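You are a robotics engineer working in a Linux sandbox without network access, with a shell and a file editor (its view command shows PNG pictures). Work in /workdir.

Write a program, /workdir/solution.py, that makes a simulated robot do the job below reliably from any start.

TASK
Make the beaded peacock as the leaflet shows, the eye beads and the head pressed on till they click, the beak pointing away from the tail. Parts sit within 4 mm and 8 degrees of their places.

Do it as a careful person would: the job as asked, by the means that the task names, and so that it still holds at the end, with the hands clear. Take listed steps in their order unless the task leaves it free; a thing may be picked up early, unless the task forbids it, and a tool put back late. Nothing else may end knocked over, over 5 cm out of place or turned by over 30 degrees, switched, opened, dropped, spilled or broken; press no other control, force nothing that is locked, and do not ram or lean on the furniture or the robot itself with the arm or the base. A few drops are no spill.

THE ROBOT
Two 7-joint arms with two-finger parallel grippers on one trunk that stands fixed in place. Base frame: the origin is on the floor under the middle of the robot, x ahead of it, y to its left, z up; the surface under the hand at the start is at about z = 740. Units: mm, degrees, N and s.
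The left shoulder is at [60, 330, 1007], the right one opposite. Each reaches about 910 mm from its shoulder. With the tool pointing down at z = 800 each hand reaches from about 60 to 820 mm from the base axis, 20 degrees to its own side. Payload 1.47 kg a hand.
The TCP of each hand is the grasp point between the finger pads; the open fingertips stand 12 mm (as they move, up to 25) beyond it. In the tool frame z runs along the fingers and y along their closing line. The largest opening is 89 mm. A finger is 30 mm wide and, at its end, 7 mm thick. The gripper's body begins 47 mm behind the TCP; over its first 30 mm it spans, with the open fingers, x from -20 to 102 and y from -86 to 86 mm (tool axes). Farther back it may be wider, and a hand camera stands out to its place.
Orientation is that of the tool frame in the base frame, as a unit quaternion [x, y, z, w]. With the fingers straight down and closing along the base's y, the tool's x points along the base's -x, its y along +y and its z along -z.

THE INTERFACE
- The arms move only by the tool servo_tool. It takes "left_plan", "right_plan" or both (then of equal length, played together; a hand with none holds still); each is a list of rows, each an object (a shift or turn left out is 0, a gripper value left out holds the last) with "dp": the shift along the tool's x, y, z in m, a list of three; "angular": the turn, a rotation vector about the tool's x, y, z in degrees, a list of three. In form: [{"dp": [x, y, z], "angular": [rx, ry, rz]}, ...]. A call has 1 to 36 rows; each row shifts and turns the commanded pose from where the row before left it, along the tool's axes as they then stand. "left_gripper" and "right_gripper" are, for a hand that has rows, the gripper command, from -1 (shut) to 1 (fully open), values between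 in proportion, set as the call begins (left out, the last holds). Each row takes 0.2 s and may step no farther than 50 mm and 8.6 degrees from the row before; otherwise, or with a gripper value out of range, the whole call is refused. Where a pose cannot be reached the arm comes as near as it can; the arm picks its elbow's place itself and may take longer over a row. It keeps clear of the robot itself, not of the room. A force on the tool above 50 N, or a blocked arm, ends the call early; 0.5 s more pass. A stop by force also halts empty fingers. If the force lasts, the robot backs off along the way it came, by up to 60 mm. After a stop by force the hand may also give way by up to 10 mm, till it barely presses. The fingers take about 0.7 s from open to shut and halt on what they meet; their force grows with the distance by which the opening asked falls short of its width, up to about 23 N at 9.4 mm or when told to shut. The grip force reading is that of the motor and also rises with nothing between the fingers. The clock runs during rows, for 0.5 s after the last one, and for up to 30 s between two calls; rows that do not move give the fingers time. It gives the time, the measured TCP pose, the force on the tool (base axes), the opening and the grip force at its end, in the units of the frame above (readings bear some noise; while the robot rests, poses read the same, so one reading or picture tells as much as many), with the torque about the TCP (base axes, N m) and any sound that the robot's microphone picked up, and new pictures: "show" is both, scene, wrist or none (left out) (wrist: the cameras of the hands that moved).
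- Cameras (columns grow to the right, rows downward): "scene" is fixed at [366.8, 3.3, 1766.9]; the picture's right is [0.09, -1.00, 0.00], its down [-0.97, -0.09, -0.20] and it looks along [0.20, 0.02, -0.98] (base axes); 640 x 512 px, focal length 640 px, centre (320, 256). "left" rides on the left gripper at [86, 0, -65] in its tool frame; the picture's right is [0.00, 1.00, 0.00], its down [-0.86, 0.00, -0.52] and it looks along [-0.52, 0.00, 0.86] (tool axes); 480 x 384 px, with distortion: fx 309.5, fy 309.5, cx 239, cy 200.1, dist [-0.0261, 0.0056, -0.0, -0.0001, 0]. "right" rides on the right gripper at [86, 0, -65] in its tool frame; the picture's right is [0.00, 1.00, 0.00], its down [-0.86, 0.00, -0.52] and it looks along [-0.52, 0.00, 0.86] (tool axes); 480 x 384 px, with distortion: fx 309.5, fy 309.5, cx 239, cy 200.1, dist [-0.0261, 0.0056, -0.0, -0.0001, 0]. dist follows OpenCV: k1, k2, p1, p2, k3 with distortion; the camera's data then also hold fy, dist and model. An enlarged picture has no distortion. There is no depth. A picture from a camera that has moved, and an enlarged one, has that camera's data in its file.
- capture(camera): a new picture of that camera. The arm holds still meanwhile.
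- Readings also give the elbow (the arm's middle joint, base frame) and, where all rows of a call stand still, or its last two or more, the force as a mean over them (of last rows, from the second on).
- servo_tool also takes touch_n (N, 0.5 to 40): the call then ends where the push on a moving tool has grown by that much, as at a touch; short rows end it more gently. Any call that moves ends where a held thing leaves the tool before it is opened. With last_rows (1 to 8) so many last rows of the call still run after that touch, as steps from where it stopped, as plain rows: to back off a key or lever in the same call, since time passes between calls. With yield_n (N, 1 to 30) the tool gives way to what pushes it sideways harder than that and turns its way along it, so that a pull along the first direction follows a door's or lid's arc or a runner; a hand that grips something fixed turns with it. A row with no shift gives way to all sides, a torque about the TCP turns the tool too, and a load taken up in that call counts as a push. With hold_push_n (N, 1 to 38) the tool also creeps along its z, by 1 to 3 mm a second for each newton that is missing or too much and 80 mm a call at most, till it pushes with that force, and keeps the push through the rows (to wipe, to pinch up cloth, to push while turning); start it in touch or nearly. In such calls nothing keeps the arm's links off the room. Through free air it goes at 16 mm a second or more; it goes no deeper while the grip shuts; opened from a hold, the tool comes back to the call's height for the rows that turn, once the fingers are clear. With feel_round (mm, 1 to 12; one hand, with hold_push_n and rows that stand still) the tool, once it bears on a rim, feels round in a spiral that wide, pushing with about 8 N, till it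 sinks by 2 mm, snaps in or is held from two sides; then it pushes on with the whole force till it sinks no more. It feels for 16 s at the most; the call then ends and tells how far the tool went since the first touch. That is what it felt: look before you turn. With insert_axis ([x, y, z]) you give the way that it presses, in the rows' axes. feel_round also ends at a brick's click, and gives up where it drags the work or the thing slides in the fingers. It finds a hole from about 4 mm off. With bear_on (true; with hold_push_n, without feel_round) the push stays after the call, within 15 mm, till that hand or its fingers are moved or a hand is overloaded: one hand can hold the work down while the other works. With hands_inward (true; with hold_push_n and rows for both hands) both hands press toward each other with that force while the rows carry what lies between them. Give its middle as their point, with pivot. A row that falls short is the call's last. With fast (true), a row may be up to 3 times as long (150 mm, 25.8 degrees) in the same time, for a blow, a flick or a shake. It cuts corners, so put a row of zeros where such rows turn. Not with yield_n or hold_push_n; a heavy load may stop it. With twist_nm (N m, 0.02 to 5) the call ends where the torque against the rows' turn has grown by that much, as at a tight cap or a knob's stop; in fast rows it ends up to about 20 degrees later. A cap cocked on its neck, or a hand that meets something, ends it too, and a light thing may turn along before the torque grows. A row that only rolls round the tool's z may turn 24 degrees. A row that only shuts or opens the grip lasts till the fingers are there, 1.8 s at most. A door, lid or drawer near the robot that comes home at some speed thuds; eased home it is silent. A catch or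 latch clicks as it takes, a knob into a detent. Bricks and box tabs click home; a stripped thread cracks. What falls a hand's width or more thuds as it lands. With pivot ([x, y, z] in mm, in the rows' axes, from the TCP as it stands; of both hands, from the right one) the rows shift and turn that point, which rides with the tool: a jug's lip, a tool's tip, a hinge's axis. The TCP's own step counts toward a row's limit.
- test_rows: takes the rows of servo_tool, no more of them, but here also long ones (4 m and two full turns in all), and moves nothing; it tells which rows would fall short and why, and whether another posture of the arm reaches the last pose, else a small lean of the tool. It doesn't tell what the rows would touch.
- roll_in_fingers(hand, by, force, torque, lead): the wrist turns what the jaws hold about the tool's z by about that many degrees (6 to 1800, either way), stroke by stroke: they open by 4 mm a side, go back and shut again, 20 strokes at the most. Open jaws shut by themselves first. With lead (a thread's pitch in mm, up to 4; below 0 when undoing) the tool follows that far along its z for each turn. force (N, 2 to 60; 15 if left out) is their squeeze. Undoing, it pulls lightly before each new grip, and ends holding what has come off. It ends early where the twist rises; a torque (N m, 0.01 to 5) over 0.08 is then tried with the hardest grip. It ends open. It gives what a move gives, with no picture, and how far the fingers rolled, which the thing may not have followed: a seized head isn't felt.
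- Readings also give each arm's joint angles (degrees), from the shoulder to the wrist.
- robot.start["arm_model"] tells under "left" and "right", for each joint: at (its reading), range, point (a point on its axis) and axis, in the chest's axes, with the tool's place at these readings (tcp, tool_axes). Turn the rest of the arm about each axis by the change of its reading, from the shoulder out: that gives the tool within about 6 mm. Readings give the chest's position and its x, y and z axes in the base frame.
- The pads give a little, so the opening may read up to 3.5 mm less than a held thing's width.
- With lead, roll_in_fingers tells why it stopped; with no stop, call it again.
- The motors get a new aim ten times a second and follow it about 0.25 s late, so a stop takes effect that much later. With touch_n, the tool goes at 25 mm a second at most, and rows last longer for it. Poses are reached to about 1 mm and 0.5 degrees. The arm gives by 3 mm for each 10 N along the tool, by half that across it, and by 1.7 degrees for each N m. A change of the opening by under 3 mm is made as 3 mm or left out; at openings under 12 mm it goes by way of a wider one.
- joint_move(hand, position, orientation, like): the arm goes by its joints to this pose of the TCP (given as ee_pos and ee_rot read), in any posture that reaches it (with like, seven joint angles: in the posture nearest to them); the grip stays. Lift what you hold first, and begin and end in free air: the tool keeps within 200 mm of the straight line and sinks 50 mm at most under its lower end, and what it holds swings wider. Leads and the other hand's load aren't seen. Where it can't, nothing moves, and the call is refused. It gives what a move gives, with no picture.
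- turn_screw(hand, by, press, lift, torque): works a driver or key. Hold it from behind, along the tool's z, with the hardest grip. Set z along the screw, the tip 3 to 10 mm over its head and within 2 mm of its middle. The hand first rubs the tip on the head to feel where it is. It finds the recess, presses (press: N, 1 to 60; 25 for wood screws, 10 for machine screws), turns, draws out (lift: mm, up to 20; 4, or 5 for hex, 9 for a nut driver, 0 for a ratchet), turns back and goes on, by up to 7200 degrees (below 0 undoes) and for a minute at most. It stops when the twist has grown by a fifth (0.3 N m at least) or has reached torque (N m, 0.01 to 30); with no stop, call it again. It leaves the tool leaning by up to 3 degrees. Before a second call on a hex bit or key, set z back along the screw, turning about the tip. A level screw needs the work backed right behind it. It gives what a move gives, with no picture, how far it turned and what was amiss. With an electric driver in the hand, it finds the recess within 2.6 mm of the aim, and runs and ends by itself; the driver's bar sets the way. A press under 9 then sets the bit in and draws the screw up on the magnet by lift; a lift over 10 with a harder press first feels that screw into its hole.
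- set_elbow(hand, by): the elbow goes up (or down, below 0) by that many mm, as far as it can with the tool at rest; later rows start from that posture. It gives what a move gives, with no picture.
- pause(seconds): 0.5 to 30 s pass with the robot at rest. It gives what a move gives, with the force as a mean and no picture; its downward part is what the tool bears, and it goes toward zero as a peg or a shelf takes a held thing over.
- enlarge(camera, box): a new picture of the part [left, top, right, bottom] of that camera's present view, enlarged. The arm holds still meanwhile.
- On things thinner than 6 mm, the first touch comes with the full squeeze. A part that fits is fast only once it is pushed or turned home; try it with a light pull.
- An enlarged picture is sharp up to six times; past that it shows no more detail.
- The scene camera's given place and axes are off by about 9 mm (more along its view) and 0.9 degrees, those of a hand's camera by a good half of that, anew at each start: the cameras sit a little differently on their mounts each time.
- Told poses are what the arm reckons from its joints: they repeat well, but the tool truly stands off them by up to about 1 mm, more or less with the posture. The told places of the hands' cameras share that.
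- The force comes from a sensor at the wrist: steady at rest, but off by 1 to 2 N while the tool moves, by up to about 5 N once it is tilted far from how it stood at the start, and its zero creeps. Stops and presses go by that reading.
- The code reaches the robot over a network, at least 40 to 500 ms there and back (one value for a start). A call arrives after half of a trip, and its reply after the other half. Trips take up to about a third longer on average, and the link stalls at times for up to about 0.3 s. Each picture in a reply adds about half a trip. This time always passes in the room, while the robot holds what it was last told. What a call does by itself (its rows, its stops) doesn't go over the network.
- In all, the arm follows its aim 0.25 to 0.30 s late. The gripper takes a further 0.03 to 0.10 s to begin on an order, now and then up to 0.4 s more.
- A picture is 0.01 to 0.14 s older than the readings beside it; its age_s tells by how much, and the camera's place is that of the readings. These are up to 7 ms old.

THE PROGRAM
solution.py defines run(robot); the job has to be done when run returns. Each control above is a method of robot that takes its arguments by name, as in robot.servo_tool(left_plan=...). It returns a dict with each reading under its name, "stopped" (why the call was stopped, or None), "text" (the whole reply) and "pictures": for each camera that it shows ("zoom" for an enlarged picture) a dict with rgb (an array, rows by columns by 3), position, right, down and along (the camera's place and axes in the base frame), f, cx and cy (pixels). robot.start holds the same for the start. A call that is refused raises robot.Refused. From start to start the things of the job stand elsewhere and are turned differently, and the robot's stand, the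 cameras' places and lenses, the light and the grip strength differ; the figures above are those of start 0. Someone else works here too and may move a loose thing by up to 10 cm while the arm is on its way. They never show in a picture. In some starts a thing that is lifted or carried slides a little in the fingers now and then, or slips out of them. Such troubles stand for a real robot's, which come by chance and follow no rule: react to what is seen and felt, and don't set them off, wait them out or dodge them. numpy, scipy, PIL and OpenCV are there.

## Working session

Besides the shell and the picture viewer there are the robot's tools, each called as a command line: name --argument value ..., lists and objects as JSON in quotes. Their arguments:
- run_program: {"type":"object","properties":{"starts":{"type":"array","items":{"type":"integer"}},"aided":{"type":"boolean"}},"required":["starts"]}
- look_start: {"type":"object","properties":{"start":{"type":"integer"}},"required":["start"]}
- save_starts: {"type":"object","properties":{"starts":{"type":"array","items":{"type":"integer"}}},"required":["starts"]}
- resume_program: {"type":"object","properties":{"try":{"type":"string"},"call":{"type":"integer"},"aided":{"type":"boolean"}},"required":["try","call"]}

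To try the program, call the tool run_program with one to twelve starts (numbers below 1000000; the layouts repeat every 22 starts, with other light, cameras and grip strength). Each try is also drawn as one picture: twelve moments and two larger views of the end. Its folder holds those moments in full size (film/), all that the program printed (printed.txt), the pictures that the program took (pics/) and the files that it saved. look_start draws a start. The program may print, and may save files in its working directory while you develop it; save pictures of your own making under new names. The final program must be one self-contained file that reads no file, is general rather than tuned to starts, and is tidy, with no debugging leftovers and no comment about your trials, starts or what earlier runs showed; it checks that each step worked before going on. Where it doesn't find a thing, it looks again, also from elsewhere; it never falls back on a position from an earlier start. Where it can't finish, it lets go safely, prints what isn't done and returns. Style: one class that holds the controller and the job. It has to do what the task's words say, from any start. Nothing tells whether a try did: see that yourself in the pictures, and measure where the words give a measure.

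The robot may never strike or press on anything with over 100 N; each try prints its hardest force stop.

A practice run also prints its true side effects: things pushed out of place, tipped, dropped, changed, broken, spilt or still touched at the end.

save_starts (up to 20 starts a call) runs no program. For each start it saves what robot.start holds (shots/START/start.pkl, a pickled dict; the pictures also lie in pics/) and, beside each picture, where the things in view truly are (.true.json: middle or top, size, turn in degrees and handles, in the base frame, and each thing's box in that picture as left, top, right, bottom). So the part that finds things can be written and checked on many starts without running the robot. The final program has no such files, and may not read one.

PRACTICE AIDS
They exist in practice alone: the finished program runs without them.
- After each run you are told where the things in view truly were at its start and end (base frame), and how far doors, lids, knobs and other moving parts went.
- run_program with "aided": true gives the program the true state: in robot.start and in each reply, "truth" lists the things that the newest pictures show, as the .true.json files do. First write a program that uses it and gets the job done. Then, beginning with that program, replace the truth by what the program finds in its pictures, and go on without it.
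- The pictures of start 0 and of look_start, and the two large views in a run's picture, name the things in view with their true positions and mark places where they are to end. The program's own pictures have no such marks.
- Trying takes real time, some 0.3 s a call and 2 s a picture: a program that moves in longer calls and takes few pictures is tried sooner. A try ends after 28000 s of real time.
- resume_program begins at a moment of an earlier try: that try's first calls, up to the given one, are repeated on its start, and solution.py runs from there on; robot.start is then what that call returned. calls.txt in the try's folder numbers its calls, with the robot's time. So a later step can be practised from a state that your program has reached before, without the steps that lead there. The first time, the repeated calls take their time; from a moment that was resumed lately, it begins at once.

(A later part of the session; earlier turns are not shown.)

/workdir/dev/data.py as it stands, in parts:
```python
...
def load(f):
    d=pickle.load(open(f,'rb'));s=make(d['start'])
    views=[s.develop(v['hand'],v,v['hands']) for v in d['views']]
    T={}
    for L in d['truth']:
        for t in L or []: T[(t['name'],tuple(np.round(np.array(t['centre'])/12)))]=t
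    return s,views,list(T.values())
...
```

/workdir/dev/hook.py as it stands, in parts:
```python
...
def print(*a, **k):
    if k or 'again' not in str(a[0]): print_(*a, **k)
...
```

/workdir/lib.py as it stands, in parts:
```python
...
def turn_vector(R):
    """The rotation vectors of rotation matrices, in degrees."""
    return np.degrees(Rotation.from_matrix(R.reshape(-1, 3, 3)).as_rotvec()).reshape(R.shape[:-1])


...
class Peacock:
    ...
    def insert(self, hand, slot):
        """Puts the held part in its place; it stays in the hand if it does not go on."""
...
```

View /workdir/v/a.jpg

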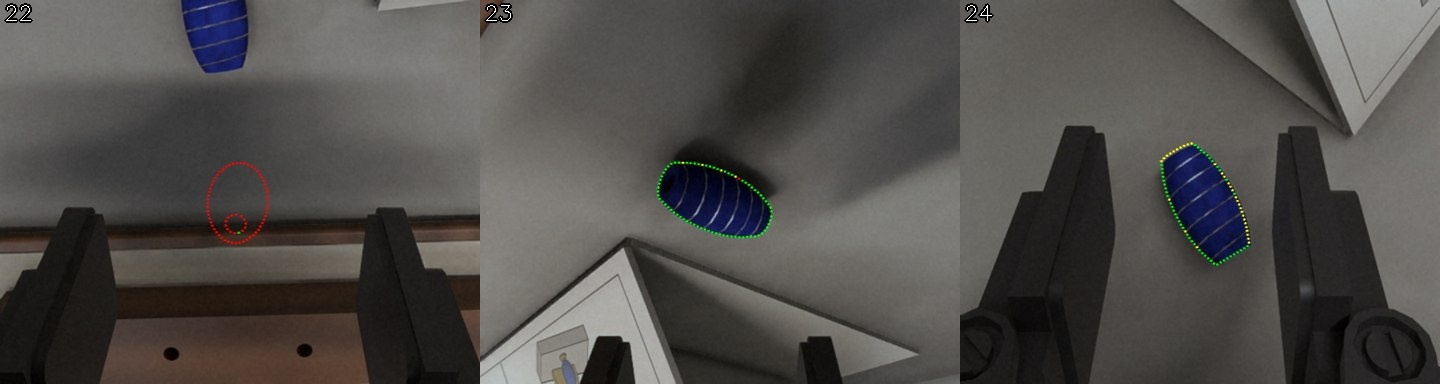

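```bash
cd /workdir && grep -n "def find_flat" -A32 src/a_sight.py; grep -n "def chart" -A18 src/a_sight.py; cat > /tmp/t.py <<'E'
import sys; sys.path.insert(0,'/workdir/dev')
from replay import *
from collections import defaultdict
D=defaultdict(set)
for d in sorted(glob.glob('/workdir/runs/02[0-6]_start*')):
    n=int(d.split('start')[-1])
    for f in glob.glob(d+'/state*.pkl'):
        try: L=pickle.load(open(f,'rb'))['leaflet']
        except Exception as e: continue
        D[n%22].add((int(L.p[0]),int(L.p[1]),int(round(turn_vector(L.R)[2]))))
for k in sorted(D): print(k,sorted(D[k]))
E
python3 /tmp/t.py; grep -il leaflet shots/*/pics/*.true.json | head -3
```

```text
298:def find_flat(views, colour, height, strokes, x_range, y_range):
299-    """The pose, roughly square to the robot, at which weighted strokes cover the most of a colour on a level plane."""
300-    plane, mosaic = chart(views, colour, height)
301-    allowed = (plane[..., :2] > (x_range[0], y_range[0])).all(-1) & (plane[..., :2] < (x_range[1], y_range[1])).all(-1)
302-    options = []
303-    for R in turn(Z, np.arange(-20, 21, 2.0)):
304-        stamp = np.zeros((241, 241), np.float32)
305-        for start, end, width, weight in strokes:
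306-            ends = [tuple(np.round(((R[:2, :2] @ point) / 2 + 120) * 8).astype(int)) for point in (start, end)]
307-            cv2.line(stamp, *ends, weight, width // 2, shift=3)
308-        response = np.where(allowed, cv2.filter2D(mosaic, -1, stamp, borderType=cv2.BORDER_CONSTANT), -np.inf)
309-        best = np.unravel_index(response.argmax(), response.shape)
310-        options.append((response[best], plane[best] - height * Z, R))
311-    return max(options, key=lambda option: option[0])[1:]
284:def chart(views, colour, height):
285-    """A grid on a level plane, and by how much each of its points has more of a colour than most."""
286-    xs, ys = np.arange(300, 1000, 2.0), np.arange(-700, 760, 2.0)
287-    plane = np.stack(np.meshgrid(xs, ys, [TABLE + height]), -1)[:, :, 0]
288-    total, count = np.zeros((2, len(ys), len(xs)), np.float32)
289-    for view in views:
290-        pixels = project(view, plane)[0]
291-        clear = sample(view.clear, pixels) / 255
292-        total += clear * sample(view.maps[colour], pixels)
293-        count += clear
294-    mosaic = total / np.maximum(count, 0.5)
295-    return plane, (mosaic - np.median(mosaic[count > 0.5])) * (count > 0.5)
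296-
297-
298-def find_flat(views, colour, height, strokes, x_range, y_range):
299-    """The pose, roughly square to the robot, at which weighted strokes cover the most of a colour on a level plane."""
300-    plane, mosaic = chart(views, colour, height)
301-    allowed = (plane[..., :2] > (x_range[0], y_range[0])).all(-1) & (plane[..., :2] < (x_range[1], y_range[1])).all(-1)
302-    options = []
1 [(796, -40, 2), (796, -38, 2), (796, -36, 2), (796, -34, 2), (798, -42, 2), (798, -40, 2), (798, -38, 2), (800, -42, 2)]
2 [(744, 26, -2), (744, 32, -2), (744, 34, -2), (746, 34, -2), (746, 36, -2)]
4 [(818, -6, 2), (818, -6, 4), (818, -4, 2), (818, -4, 4), (818, -2, 4), (818, 0, 2), (820, -10, 2), (820, -10, 4), (820, -8, 2), (820, -8, 4), (820, -6, 2), (820, -4, 4), (820, -2, 4), (820, 2, 4), (822, -14, 4), (822, -8, 4)]
5 [(794, -6, 2), (794, -4, 2), (794, -2, 2), (796, -12, 2), (796, -10, 2), (796, -8, 2), (796, -6, 2)]
6 [(808, -34, 4), (808, -32, 4), (808, -30, 4), (810, -36, 4)]
7 [(766, 22, 0), (766, 24, 0), (768, 22, 0), (768, 24, 0)]
8 [(858, 4, 4), (860, -6, 4), (860, -4, 4), (860, -2, 4), (860, 0, 4), (860, 2, 4)]
9 [(804, 46, 8), (804, 48, 8), (804, 50, 8), (804, 52, 8), (804, 54, 8), (806, 42, 8), (806, 44, 8), (808, 48, 8)]
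10 [(742, 28, -2), (742, 30, -2), (742, 34, -2)]
12 [(848, -10, 2), (848, -8, 2), (848, -6, 2), (850, -10, 2), (850, -6, 2), (850, -4, 2)]
13 [(768, -8, 4), (768, -6, 4), (770, -12, 4), (770, -10, 2), (770, -10, 4), (770, -8, 2), (770, -8, 4)]
14 [(854, 34, 0), (856, 32, 0), (856, 32, 2), (856, 34, 0), (856, 34, 2), (858, 28, 2), (858, 30, 2), (858, 32, 2)]
15 [(794, 30, -10), (794, 30, -8), (796, 32, -8), (796, 34, -10), (796, 34, -8), (798, 36, -10)]
16 [(810, -22, 2)]
17 [(866, 34, -4), (868, 42, -4), (870, 34, -4), (870, 36, -4)]
18 [(802, 0, 4), (802, 2, 2), (804, -6, 4), (804, -2, 4), (804, 0, 4)]
19 [(764, -32, 0)]
21 [(844, 178, -2), (844, 182, -2), (844, 184, -2), (844, 186, -2), (846, 180, -2), (846, 182, -2), (846, 184, -2)]
```

```bash
cd /workdir && ls && wc -l src/* && cat build.sh
```

```text
__pycache__
build.sh
dev
lib.py
log.txt
pics
runs
shots
show_truth.py
solution.py
src
src_019
src_020
src_022
src_025
start0
v
   288 src/a_base.py
   311 src/a_sight.py
    35 src/b_init.py
   135 src/c_arm.py
   204 src/d_plan.py
   200 src/e_move.py
   243 src/f_see.py
   669 src/g_job.py
  2085 total
#!/bin/bash
# usage: build.sh [dev hook]
cd /workdir; cat src/a_base.py src/a_sight.py src/[b-z]_*.py $1 > ${OUT:-solution.py}
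```

```bash
cd /workdir && cat src/a_base.py src/b_init.py src/c_arm.py
```

```text
"""Assembles the beaded peacock. Units are mm, degrees and N, in the robot's base frame."""
from collections import Counter
from types import SimpleNamespace as Record

import cv2
import numpy as np
from scipy.spatial.transform import Rotation

X, Y, Z = np.eye(3)
HANDS = ("left", "right")
OTHER = {"left": "right", "right": "left"}
TABLE = 740.0

# A part's z runs from its foot, the end that goes on first, to its top. The head's x is its beak.
# Profiles are (height, radius) pairs, each of one convex piece.
SILK = [(-17.3, 5.7), (-12, 7.7), (-7, 8.8), (-2, 9.25), (2, 9.25), (7, 8.8), (12, 7.7), (17.3, 5.7)]
PROFILES = {
    "quill": [[(-24, 5), (-23, 5.8), (-0.5, 5.8), (0.5, 5)], [(0.5, 2), (48, 2), (50, 1)],
              [(-50, 1), (-48, 2), (-24, 2)]],
    "navy": [SILK],
    "teal": [SILK],
    "eye": [[(-20.5, 7), (-14, 11.6), (-9, 13.2), (-4, 13.6), (0, 13.4), (4, 12.7), (9, 11.2), (14, 8.3),
             (17.5, 6), (20.2, 2)]],
    "body": [[(-21.3, 6), (-19, 10.9), (-16, 13.8), (-12, 16.3), (-7, 18.2), (-2.5, 18.9), (2.5, 18.9),
              (7, 18.2), (12, 16.3), (16, 13.8), (19, 10.9), (21.3, 6)]],
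    "head": [[(-25, 8.7), (9, 6.4)]],
}
HEAD_BALL = ((1.9, 0, 15.6), 9.25)
HEAD_BEAK = ((10.9, 0, 14.8), 3.4, (22.8, 0, 12.6))
HEAD_CREST = ((-0.1, 0, 34.75), (-5.8, 0, 32.8), (-10.5, 0, 28.9))
# A lying head rests on its crest or on its beak; these are the beak's angles from straight up.
HEAD_ROLLS = (-116.0, -59.0, 59.0, 116.0)
# A lying eye bead rests level or with its tip down by this slope.
EYE_DIP = 0.3
# An eye bead bears four eyes on green. Their rings are (colour, height of the middle, half height, half angle).
EYE_RINGS = (("gold", -0.4, 13.1, 42.8), ("teal", -2.3, 9.6, 32.1), ("blue", -4.45, 5.8, 19.7))
COLOUR = {"quill": "plume", "navy": "blue", "teal": "teal", "eye": "plume", "body": "blue", "head": "head",
          "plinth": "gold"}
PIECE_COLOURS = {"quill": ["plume", "gold", "gold"], "navy": ["blue"], "teal": ["teal"], "eye": ["vivid"],
                 "body": ["blue"], "head": ["blue", "blue", "gold", "teal", "teal", "teal"]}
SEED_KINDS = {"green": ("eye", "quill"), "teal": ("teal",), "blue": ("navy", "body", "head")}
NEEDED = {"quill": 5, "navy": 3, "teal": 2, "eye": 5, "body": 1, "head": 1}
FOOT = {kind: min(h for piece in pieces for h, _ in piece) for kind, pieces in PROFILES.items()}
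# Where the fingers may close: heights on the part's axis, and depths behind the fingertips.
GRIP_HEIGHTS = {"quill": (26, -12), "navy": (0,), "teal": (0,), "eye": (-3,), "body": (0,), "head": (-8, -4, 0, -15)}
GRIP_DEPTHS = {"quill": (12, 6, 3), "navy": (12, 6.5, 4), "teal": (12, 6.5, 4), "eye": (15, 9, 5),
               "body": (16, 11, 7), "head": (14, 6, 3.5)}
ROLL_STEP = 15
# How to close on a part: which of those depths, how far off the pads' middle, the room to spare, and the cost.
GRIP_STYLES = ((0, 0, 10, 0.0), (1, 0, 10, 0.4), (1, 8, 10, 0.7), (1, -8, 10, 0.7), (1, 0, 5, 1.0),
               (1, 8, 5, 1.4), (1, -8, 5, 1.4), (2, 0, 5, 2.5), (2, 10, 5, 3.0), (2, -10, 5, 3.0))

# The plinth's frame lies on the table under its middle, with y from the post toward the tail.
SLAB = np.array([85.0, 58.0, 24.5])
HUB, HUB_RADIUS, HUB_HALF = np.array([0.0, 26.0, 37.0]), 40.0, 9.0
HOLE_ANGLES = (-44, -22, 0, 22, 44)
POST, POST_TOP, POST_SEAT = np.array([0.0, -24.0, 0.0]), 89.5, 35.0
# For each kind: how far its seat lies from the hub's centre, its quill's middle or the post's foot on the table,
# how far it slides once it has entered, and the hardest push that it gets but for a click.
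SEATS = {"quill": (68.6, 21.4, 12), "navy": (18.3, 49, 8), "teal": (18.3, 49, 8), "eye": (57, 13.5, 8),
         "body": (56.4, 54.5, 8), "head": (103, 11.5, 8)}
CLICKING, CLICK_PUSH = ("eye", "head"), 42
# An eye bead's greatest width, and its width where it tapers so much that a grip there holds under any push.
EYE_WIDTH, SHOULDER = 27.2, 24.5
# How far an eye bead may stand out of the tail's plane: when the tail is made, and in the end.
FINE_LEAN, MOST_LEAN = 1.0, 1.7
# A feather is a quill with the beads that it has so far; this is how far each lies along it.
FEATHERS = ("quill navy", "quill teal", "quill navy eye", "quill teal eye")
ALONG = {"quill": 0.0, **{kind: SEATS[kind][0] for kind in ("navy", "teal", "eye")}}
# The leaflet's steps as (kind, hole in the hub); None stands for the post.
STEPS = ([("quill", slot) for slot in (0, 4, 1, 3, 2)] + [("navy", slot) for slot in (0, 4, 2)]
         + [("teal", slot) for slot in (1, 3)] + [("eye", slot) for slot in (0, 4, 1, 3, 2)]
         + [("body", None), ("head", None)])

# The boards: half their size, where their pegs stand, and the blocks on them.
BOARD_HEIGHT = 9.0
BOARDS = {
    "quill board": Record(half=np.array([83.0, 108.0]), pegs=[(-40, 42.5 * i) for i in range(-2, 3)],
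                          blocks=[(np.array([39.0, -100, 0]), np.array([65.0, 100, 27]))], side=(60, 560)),
    "bead board": Record(half=np.array([83.0, 93.0]), blocks=[], side=(-500, 0),
                         pegs=[(51, 60), (51, 0), (51, -60), (-2, 60), (-2, 0), (-54.5, 30)]),
}
LEAFLET_HALF, LEAFLET_LEAN = 207.0, 30.0
# The table stands in a corner of the room: where that lies from between the boards, and the nearest that it can be.
CORNER, NEAREST_CORNER = np.array([410.0, -685.0, 0]), np.array([940.0, -520.0, TABLE])
TABLE_TOP = np.array([300.0, -720.0, TABLE - 1]), np.array([1100.0, 620.0, TABLE + 1])

BATCH = 150
PATIENCE = 20
GRIP_TRIES = 3
TALLEST = 112.0
LIFT = 50.0
HOVER = 12.0
COMB = 28.0
OPEN_AIR = 24.0
HAND_BALLS = np.array([[0, 0, -5, 60], [0, -40, -65, 60], [0, 40, -65, 60], [0, 0, -130, 70], [80, 0, -90, 45]], float)

CAMERA_PLACE = np.array([86.0, 0.0, -65.0])
CAMERA_AXES = np.array([[0, -0.8557, -0.5174], [1, 0, 0], [0, -0.5174, 0.8557]])


def unit(v):
    v = np.asarray(v, float)
    return v / np.maximum(np.linalg.norm(v, axis=-1, keepdims=True), 1e-9)


def length(v):
    return np.linalg.norm(v, axis=-1)


def turn(axis, degrees=1.0):
    """The rotation by `degrees` times the length of `axis`; both may be stacks."""
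    vector = np.asarray(axis, float) * np.radians(degrees)[..., None]
    return Rotation.from_rotvec(vector.reshape(-1, 3)).as_matrix().reshape(vector.shape + (3,))


def turn_vector(R):
    """The rotation vectors of rotation matrices, in degrees."""
    return np.degrees(Rotation.from_matrix(R.reshape(-1, 3, 3)).as_rotvec()).reshape(R.shape[:-1])


def angle(a, b):
    return np.degrees(np.arccos(np.clip((unit(a) * unit(b)).sum(-1), -1, 1)))


def angle_about(axis, a, b):
    """The signed angle from a to b, seen along a unit axis."""
    return np.degrees(np.arctan2((np.cross(a, b) * axis).sum(-1),
                                 (a * b).sum(-1) - (a * axis).sum(-1) * (b * axis).sum(-1)))


def frame(z, x=X):
    """Axes with the given z, and with x as near to the given one as it can be."""
    z = unit(z)
    x = np.asarray(x, float) + [1e-5, 2e-5, 3e-5]
    x = unit(x - z * (x * z).sum(-1, keepdims=True))
    return np.stack(np.broadcast_arrays(x, np.cross(z, x), z), -1)


def apply(R, v):
    return (R @ np.asarray(v, float)[..., None])[..., 0]


def batches(stack):
    """Slices that cut a long stack into pieces that take little memory to work on."""
    return [slice(first, first + BATCH) for first in range(0, len(stack), BATCH)]


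def ring(centre, axis, radius, count=32):
    t = np.linspace(0, 2 * np.pi, count, endpoint=False)
    return np.asarray(centre, float) + radius * np.c_[np.cos(t), np.sin(t)] @ frame(axis)[:, :2].T


def lathe(profile, count=32):
    return np.vstack([ring(h * Z, Z, r, count) for h, r in profile])


def ball(centre, radius, count=24):
    t = np.linspace(0, np.pi, count // 2 + 1)
    return centre + lathe(zip(radius * np.cos(t), radius * np.sin(t)), count)


def string(start, end, radius, step=4.0):
    """A row of balls (x, y, z, radius) from start to end."""
    points = np.linspace(start, end, int(length(np.subtract(end, start)) / step) + 2)
    return np.c_[points, np.full(len(points), radius)]


def filling(kind):
    """Balls that fill a part, in its own frame."""
    if kind in FEATHERS:
        return np.vstack([filling(name) + [0, 0, ALONG[name], 0] for name in kind.split()])
    if kind == "quill":
        return np.vstack([string(-48 * Z, 48 * Z, 2, 3), string(-20 * Z, -4 * Z, 6, 3)])
    heights, radii = np.array(PROFILES[kind][0], float).T
    fine = np.linspace(heights[0], heights[-1], 80)
    at = np.arange(heights[0] + 3, heights[-1] - 2, 3.0)
    inner = np.hypot(at[:, None] - fine, np.interp(fine, heights, radii)).min(1)
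    ends = np.minimum(at - heights[0], heights[-1] - at) + 1.5
    balls = [np.c_[np.outer(at, Z), np.minimum(inner, ends)]]
    if kind == "head":
        balls += [np.r_[HEAD_BALL], string(HEAD_BEAK[0], HEAD_BEAK[2], 2.2, 3)]
        balls += [string(HEAD_BALL[0], tip, 2) for tip in HEAD_CREST]
    return np.vstack(balls)


FILLING = {kind: filling(kind) for kind in [*PROFILES, *FEATHERS]}
FILLING["plinth body"] = FILLING["body"] + np.r_[POST + SEATS["body"][0] * Z, 0]
PLINTH_BALLS = np.vstack(
    [np.r_[HUB + turn(Y, float(a)) @ Z * radius + y * Y, 5.2] for radius, step in ((35, 8), (26, 16), (16, 26))
     for a in range(-104, 105, step) for y in (-4.2, 4.2)]
    + [string(POST + 25 * Z, POST + (POST_TOP - 2) * Z, 2, 3), np.r_[POST + 27 * Z, 8]])


def placed(balls, p, R):
    return np.concatenate([p[..., None, :] + balls[:, :3] @ np.swapaxes(R, -1, -2),
                           np.broadcast_to(balls[:, 3:], p.shape[:-1] + (len(balls), 1))], -1)


def fingertip(opening):
    """How far the fingertips stand beyond the TCP."""
    return 25.5 - 13 * (opening / 89) ** 3


def hand_boxes(opening):
    """The gripper as boxes in the tool frame, mirrored in y; indexed by box, low or high, and axis."""
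    t, w = fingertip(opening), opening / 2
    boxes = [
        [(-15.5, w, t - 40), (15.5, w + 7, t)],
        [(-9, w + 6, t - 46), (9, w + 13.5, t - 9)],
        [(-15, w + 2, -47), (15, w + 21, t - 39)],
        [(-8, w + 15, -60), (8, w + 37, t - 51)],
        [(-9, 40, -92), (9, 55 + 0.78 * w, -34 - 0.54 * w)],
        [(-29, -54, -85), (29, 54, -44)],
        [(-40, -52, -185), (40, 52, -85)],
        [(-59, -20, -123), (-30, 20, -79)],
        [(70, -16, -102), (113, 16, -61)],
        [(30, -9, -128), (80, 9, -88)],
    ]
    return np.float32(boxes)


def box_gap(points, low, high):
    """The signed distance of points from a box."""
    x, y, z = (np.maximum(low[i] - points[..., i], points[..., i] - high[i]) for i in range(3))
    outside = np.sqrt(np.maximum(x, 0) ** 2 + np.maximum(y, 0) ** 2 + np.maximum(z, 0) ** 2)
    return outside + np.minimum(np.maximum(np.maximum(x, y), z), 0)


def corners(low, high):
    return np.array([[x, y, z] for x in (low[0], high[0]) for y in (low[1], high[1]) for z in (low[2], high[2])])


def hand_gap(points, opening):
    """The signed distance of points, given in the tool frame, from the gripper."""
    mirrored = np.concatenate([points[..., :1], abs(points[..., 1:2]), points[..., 2:]], -1)
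    return np.min([box_gap(mirrored, low, high) for low, high in hand_boxes(opening)], 0)


def pieces_of(kind):
    """The convex pieces of a part, as clouds of surface points."""
    pieces = [lathe(profile, 16 if kind == "quill" else 32) for profile in PROFILES[kind]]
    if kind == "head":
        root, radius, tip = HEAD_BEAK
        along = np.subtract(tip, root)
        pieces += [ball(*HEAD_BALL), np.vstack([ring(root, along, radius, 12), ring(tip, along, 0.4, 12)])]
        pieces += [ball(centre, 2.0, 12) for centre in HEAD_CREST]
    return pieces


def resting_height(kind, R):
    """The height of a part's middle when it rests on the table, turned by R."""
    return TABLE - (np.vstack(pieces_of(kind)) @ R[2]).min()


def skin_of(kind):
    """Points all over a part."""
    clouds = pieces_of(kind)
    for profile in PROFILES[kind]:
        heights = np.linspace(profile[0][0], profile[-1][0], 50)
        clouds.append(lathe(zip(heights, np.interp(heights, *np.transpose(profile))), 24))
    return np.vstack(clouds)


def grasp_table(kind):
    """All ways to hold a part: the tool's pose (p, R) in the part's frame, the width and a cost.

    Grasps of one family differ only by a turn about the axis of a round part."""
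    skin, rolls, rows = skin_of(kind), np.arange(0, 360, ROLL_STEP), []
    for height in GRIP_HEIGHTS[kind]:
        for rank, aside, spare, price in GRIP_STYLES:
            depth = GRIP_DEPTHS[kind][rank]
            for slant in range(-120, 121, 15):
                for group in (rolls[:, None] if kind == "head" else [rolls]):
                    R = turn(Z, group) @ turn(Y, 180.0 + slant)
                    x, y, z = ((skin - height * Z) @ R[0] + aside * X).T
                    pad = (abs(x) < 15.5) & (z < depth) & (z > depth - 40)
                    width = np.ptp(y[pad])
                    behind = (abs(x) < 16) & (z <= depth - 40)
                    if (abs(y[pad].max() + y[pad].min()) > 1 or (kind == "quill" and height > 0 and width > 5)
                            or (abs(y[behind]) > width / 2 + 2).any() or (z < depth - 66).any()):
                        continue
                    p = height * Z - R @ (aside, 0, fingertip(width) - depth)
                    cost = price + 0.6 * (abs(slant) > 100) + 0.2 * (abs(slant) < 10) + 1.5 * (height < -10)
                    values = len(rows), height, width, max(round(width + spare), 13), cost
                    rows.append([p, R] + [np.full(len(p), value) for value in values])
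    names = "p", "R", "family", "height", "width", "opening", "cost"
    return Record(**{name: np.concatenate(column) for name, column in zip(names, zip(*rows))})


class Peacock:
    """The controller and the job."""

    class Setback(Exception):
        """A step did not work out and has to be tried afresh."""

    def __init__(self, robot):
        self.robot, self.now = robot, robot.start
        self.arms = {hand: self.read_arm(hand) for hand in HANDS}
        for hand, y in zip(HANDS, (420, -360)):
            p, R = np.array([430.0, y, 1030]), frame(X - 2 * Z, X)
            self.arms[hand].home = Record(p=p, R=R, q=self.inverse(hand, p[None], R[None])[0][0])
        self.aim = {hand: self.pose(hand) for hand in HANDS}
        self.mounts = {hand: (CAMERA_PLACE, CAMERA_AXES) for hand in HANDS}
        self.held = {hand: None for hand in HANDS}
        self.grasps = {kind: grasp_table(kind) for kind in PROFILES}
        self.greys, self.heard, self.clicked, self.bad_poses = {}, "", set(), []
        self.calibrated, self.up_to_date, self.headroom = False, False, TALLEST
        self.parts, self.boards, self.plinth, self.leaflet = [], [], None, None
        self.leaning = None
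        self.corner, self.cloth = NEAREST_CORNER, np.zeros((0, 4))

    def read_arm(self, hand):
        """The arm's geometry in the base frame, with joint ranges that leave some room."""
        model = self.now["arm_model"][hand]
        origin, chest = np.array(self.now["chest position"]), np.array(self.now["chest axes"])
        low, high = np.array(model["range"]).T
        tool = np.array(model["tool_axes"]) @ chest
        return Record(at=np.array(model["at"]), points=origin + np.array(model["point"]) @ chest,
                      axes=unit(np.array(model["axis"]) @ chest), tcp=origin + np.array(model["tcp"]) @ chest,
                      tool=frame(tool[2], tool[0]),
                      low=np.maximum(low + 4, [-120, -100, -150, 38, -155, -80, -180]),
                      high=np.minimum(high - 4, [120, 110, 150, 170, 155, 120, 180]))

    # ---------------------------------------------------------------- kinematics

    def forward(self, hand, q):
        """Tool poses, and the joints' points and axes, at a stack of joint angles."""
        model = self.arms[hand]
        R, p = np.tile(np.eye(3), (len(q), 1, 1)), np.zeros((len(q), 3))
        points, axes = [], []
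        for point, axis, step in zip(model.points, model.axes, np.radians(q - model.at).T):
            points.append(p + R @ point)
            axes.append(R @ axis)
            K = np.cross(np.eye(3), axis)
            R = R @ (np.eye(3) + np.sin(step)[:, None, None] * K + (1 - np.cos(step))[:, None, None] * (K @ K))
            p = points[-1] - R @ point
        return p + R @ model.tcp, R @ model.tool, np.stack(points, 1), np.stack(axes, 1)

    def inverse(self, hand, p, R, seed=None):
        """Joint angles for a stack of poses, elbow up unless seeded, and the strain of each (inf: no reach)."""
        if seed is not None:
            return self.converge(hand, p, R, np.array(np.broadcast_to(seed, (len(p), 7)), float), 0)
        guesses = self.first_guesses(hand, p, R)
        q, strain = self.converge(hand, np.tile(p, (3, 1)), np.tile(R, (3, 1, 1)), guesses, 1)
        best = strain.reshape(3, -1).argmin(0) * len(p) + np.arange(len(p))
        return q[best], strain[best]

    def converge(self, hand, p, R, q, easing):
        """Damped least squares from q; `easing` lets the spare joint drift toward an upright elbow."""
        model = self.arms[hand]
        pull = easing * np.array([0, 0, 0.3, 0, 0.08, 0, 0.03])
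        for step in range(30 if easing else 12):
            at, axes_now, points, axes = self.forward(hand, q)
            error = np.c_[(p - at) / 200, np.radians(turn_vector(R @ axes_now.transpose(0, 2, 1)))]
            J = np.concatenate([np.cross(axes, at[:, None] - points) / 200, axes], 2)
            drift = -np.radians(q) * pull * (step < 22)
            damped = J.transpose(0, 2, 1) @ J + 0.002 * np.eye(6)
            change = drift + (J @ np.linalg.solve(damped, (error - (drift[:, None] @ J)[:, 0])[..., None]))[..., 0]
            q = q + np.degrees(change / np.maximum(1, abs(change).max(1, keepdims=True) / 0.5))
            q = np.clip(q, model.low, model.high)
        room = np.minimum(q - model.low, model.high - q)
        strain = (np.maximum(0, 1 - room / 20) ** 2).sum(1) * 2 + (q[:, 2] / 90) ** 2 + (q[:, 4] / 170) ** 2
        return q, np.where((length(error) < 0.004) & (points[:, 5, 2] > TABLE + 70), strain, np.inf)

    def first_guesses(self, hand, p, R):
        """Three stacks of joint angles near the poses: the wrist unrolled, and rolled either way."""
        model = self.arms[hand]
        out = p - 240 * R[:, :, 2] - model.points[0]
        far = np.clip(length(out) - 40, 220, 620)
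        bend = np.degrees(np.arccos((far ** 2 - 298 ** 2 - 351 ** 2) / (2 * 298 * 351)))
        q = np.zeros((len(p), 7))
        q[:, 0] = np.degrees(np.arctan2(out[:, 1], out[:, 0])) * np.sign(model.axes[0, 2])
        q[:, 1] = angle(out, Z) - 0.55 * bend - 10
        q[:, 3] = bend + 23
        axes = self.forward(hand, q)[3]
        roll = angle_about(axes[:, 4], axes[:, 5], np.cross(axes[:, 4], R[:, :, 2]))
        q, R = np.tile(q, (3, 1)), np.tile(R, (3, 1, 1))
        q[len(p):, 4] = np.r_[roll, roll - 180 * np.sign(roll)]
        for joint, column in ((5, 2), (6, 0)):
            _, now, _, axes = self.forward(hand, q)
            q[:, joint] = angle_about(axes[:, joint], now[:, :, column], R[:, :, column])
        return np.clip(q, model.low, model.high)

    def arm_balls(self, hand, q):
        """Balls round the upper arm, the forearm and the wrist."""
        p, R, points, _ = self.forward(hand, q)
        knuckle = p - 247 * R[:, :, 2]
        centres = [np.linspace(points[:, 0], points[:, 2], 4)[1:], np.linspace(points[:, 3], points[:, 5], 7),
                   [(points[:, 5] + knuckle) / 2, knuckle, p - 200 * R[:, :, 2]]]
        centres = np.concatenate(centres).transpose(1, 0, 2)
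        return np.concatenate([centres, np.broadcast_to(np.r_[[62] * 10, 55, 52, 46][:, None], (len(q), 13, 1))], 2)

    # ---------------------------------------------------------------- obstacles

    def obstacles(self, without=()):
        """The room and everything on the table, as balls and as boxes (p, R, low corner, high corner)."""
        balls = [placed(FILLING[part.kind], part.p, part.R) for part in self.parts
                 if part.state != "held" and not any(part is other for other in without)]
        blocks = []
        for board in self.boards:
            model = BOARDS[board.kind]
            plate = np.r_[-model.half, 0], np.r_[model.half, BOARD_HEIGHT]
            blocks += [(board.p, board.R, *block) for block in [plate] + model.blocks]
            balls.append(placed(np.array([(*peg, z, 2.5) for peg in model.pegs for z in (11, 15)]), board.p, board.R))
        if self.plinth:
            blocks.append((self.plinth.p, self.plinth.R, SLAB * [-1, -1, 0], SLAB))
            balls.append(placed(PLINTH_BALLS, self.plinth.p, self.plinth.R))
        for p, R, low, high in blocks:
            top = corners(low, high)[[1, 3, 7, 5, 1]]
            balls.append(placed(np.vstack([string(a, b, 0, 6) for a, b in zip(top, top[1:])]), p, R))
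        far = np.full(3, 3e3)
        blocks += [(self.corner, np.eye(3), low, high)
                   for low, high in ((-far, far * (1 - Z)), (-far, far * (1 - Y)), (far * (X - 1), far))]
        if self.leaflet:
            blocks.append((self.leaflet.p, self.leaflet.R @ turn(Y, LEAFLET_LEAN),
                           np.array([-6, -LEAFLET_HALF - 40, -20]), np.array([250, LEAFLET_HALF + 40, 340])))
        if self.headroom:
            blocks.append((TABLE * Z, np.eye(3), np.array([400.0, -520, 0]), np.array([1100.0, 560, self.headroom])))
        return Record(balls=np.vstack(balls + [self.cloth]), boxes=blocks)

    def ball_clearance(self, world, balls):
        """The least gap between each set of a stack of balls and the world."""
        if len(balls) > BATCH:
            return np.concatenate([self.ball_clearance(world, balls[batch]) for batch in batches(balls)])
        centres, radii = balls[..., :3], balls[..., 3]
        gap = np.min([box_gap((centres - p) @ R, low, high) for p, R, low, high in world.boxes], 0)
        flat = centres.reshape(-1, 3)
        near = world.balls[box_gap(world.balls[:, :3], flat.min(0), flat.max(0)) < radii.max() + world.balls[:, 3] + 40]
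        if len(near):
            squares = (flat ** 2).sum(1)[:, None] + (near[:, :3] ** 2).sum(1) - 2 * flat @ near[:, :3].T
            gap = np.minimum(gap, (np.sqrt(np.maximum(squares, 0)) - near[:, 3]).min(1).reshape(gap.shape))
        return (gap - radii).min(-1)

    def clearance(self, world, p, R, opening):
        """The least gap between the gripper and the world, at a stack of poses."""
        if len(p) > BATCH:
            return np.concatenate([self.clearance(world, p[batch], R[batch], opening) for batch in batches(p)])
        points = np.vstack([corners(low, high) for low, high in hand_boxes(opening)])
        points = np.float32(p[:, None] + np.vstack([points, points * [1, -1, 1]]) @ R.transpose(0, 2, 1))
        gap = np.min([box_gap((points - np.float32(at)) @ np.float32(axes), *np.float32([low, high])).min(1)
                      for at, axes, low, high in world.boxes], 0)
        free = np.flatnonzero(gap > -5)
        balls = np.float32(world.balls[box_gap(world.balls[:, :3], p.min(0), p.max(0)) < 240 + world.balls[:, 3]])
        local = balls[:, :3] @ np.float32(R[free]) - np.float32(p[free, None] @ R[free])
        pose, index = np.nonzero(box_gap(local, np.float32([-60, -92, -185]), np.float32([115, 92, 26]))
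                                 < balls[:, 3] + 30)
        np.minimum.at(gap, free[pose], hand_gap(local[pose, index], opening) - balls[index, 3])
        return np.minimum(gap, 30)

    def path_clearance(self, world, p, R, openings, shifts, margin=1):
        """The least clearance over shifted copies of the poses; one that has lost its margin is followed no further."""
        gap = np.full(len(p), 30.0)
        for shift in shifts:
            for opening in set(openings[gap > margin]):
                free = (gap > margin) & (openings == opening)
                gap[free] = np.minimum(gap[free], self.clearance(world, (p + shift)[free], R[free], opening))
        return gap
```

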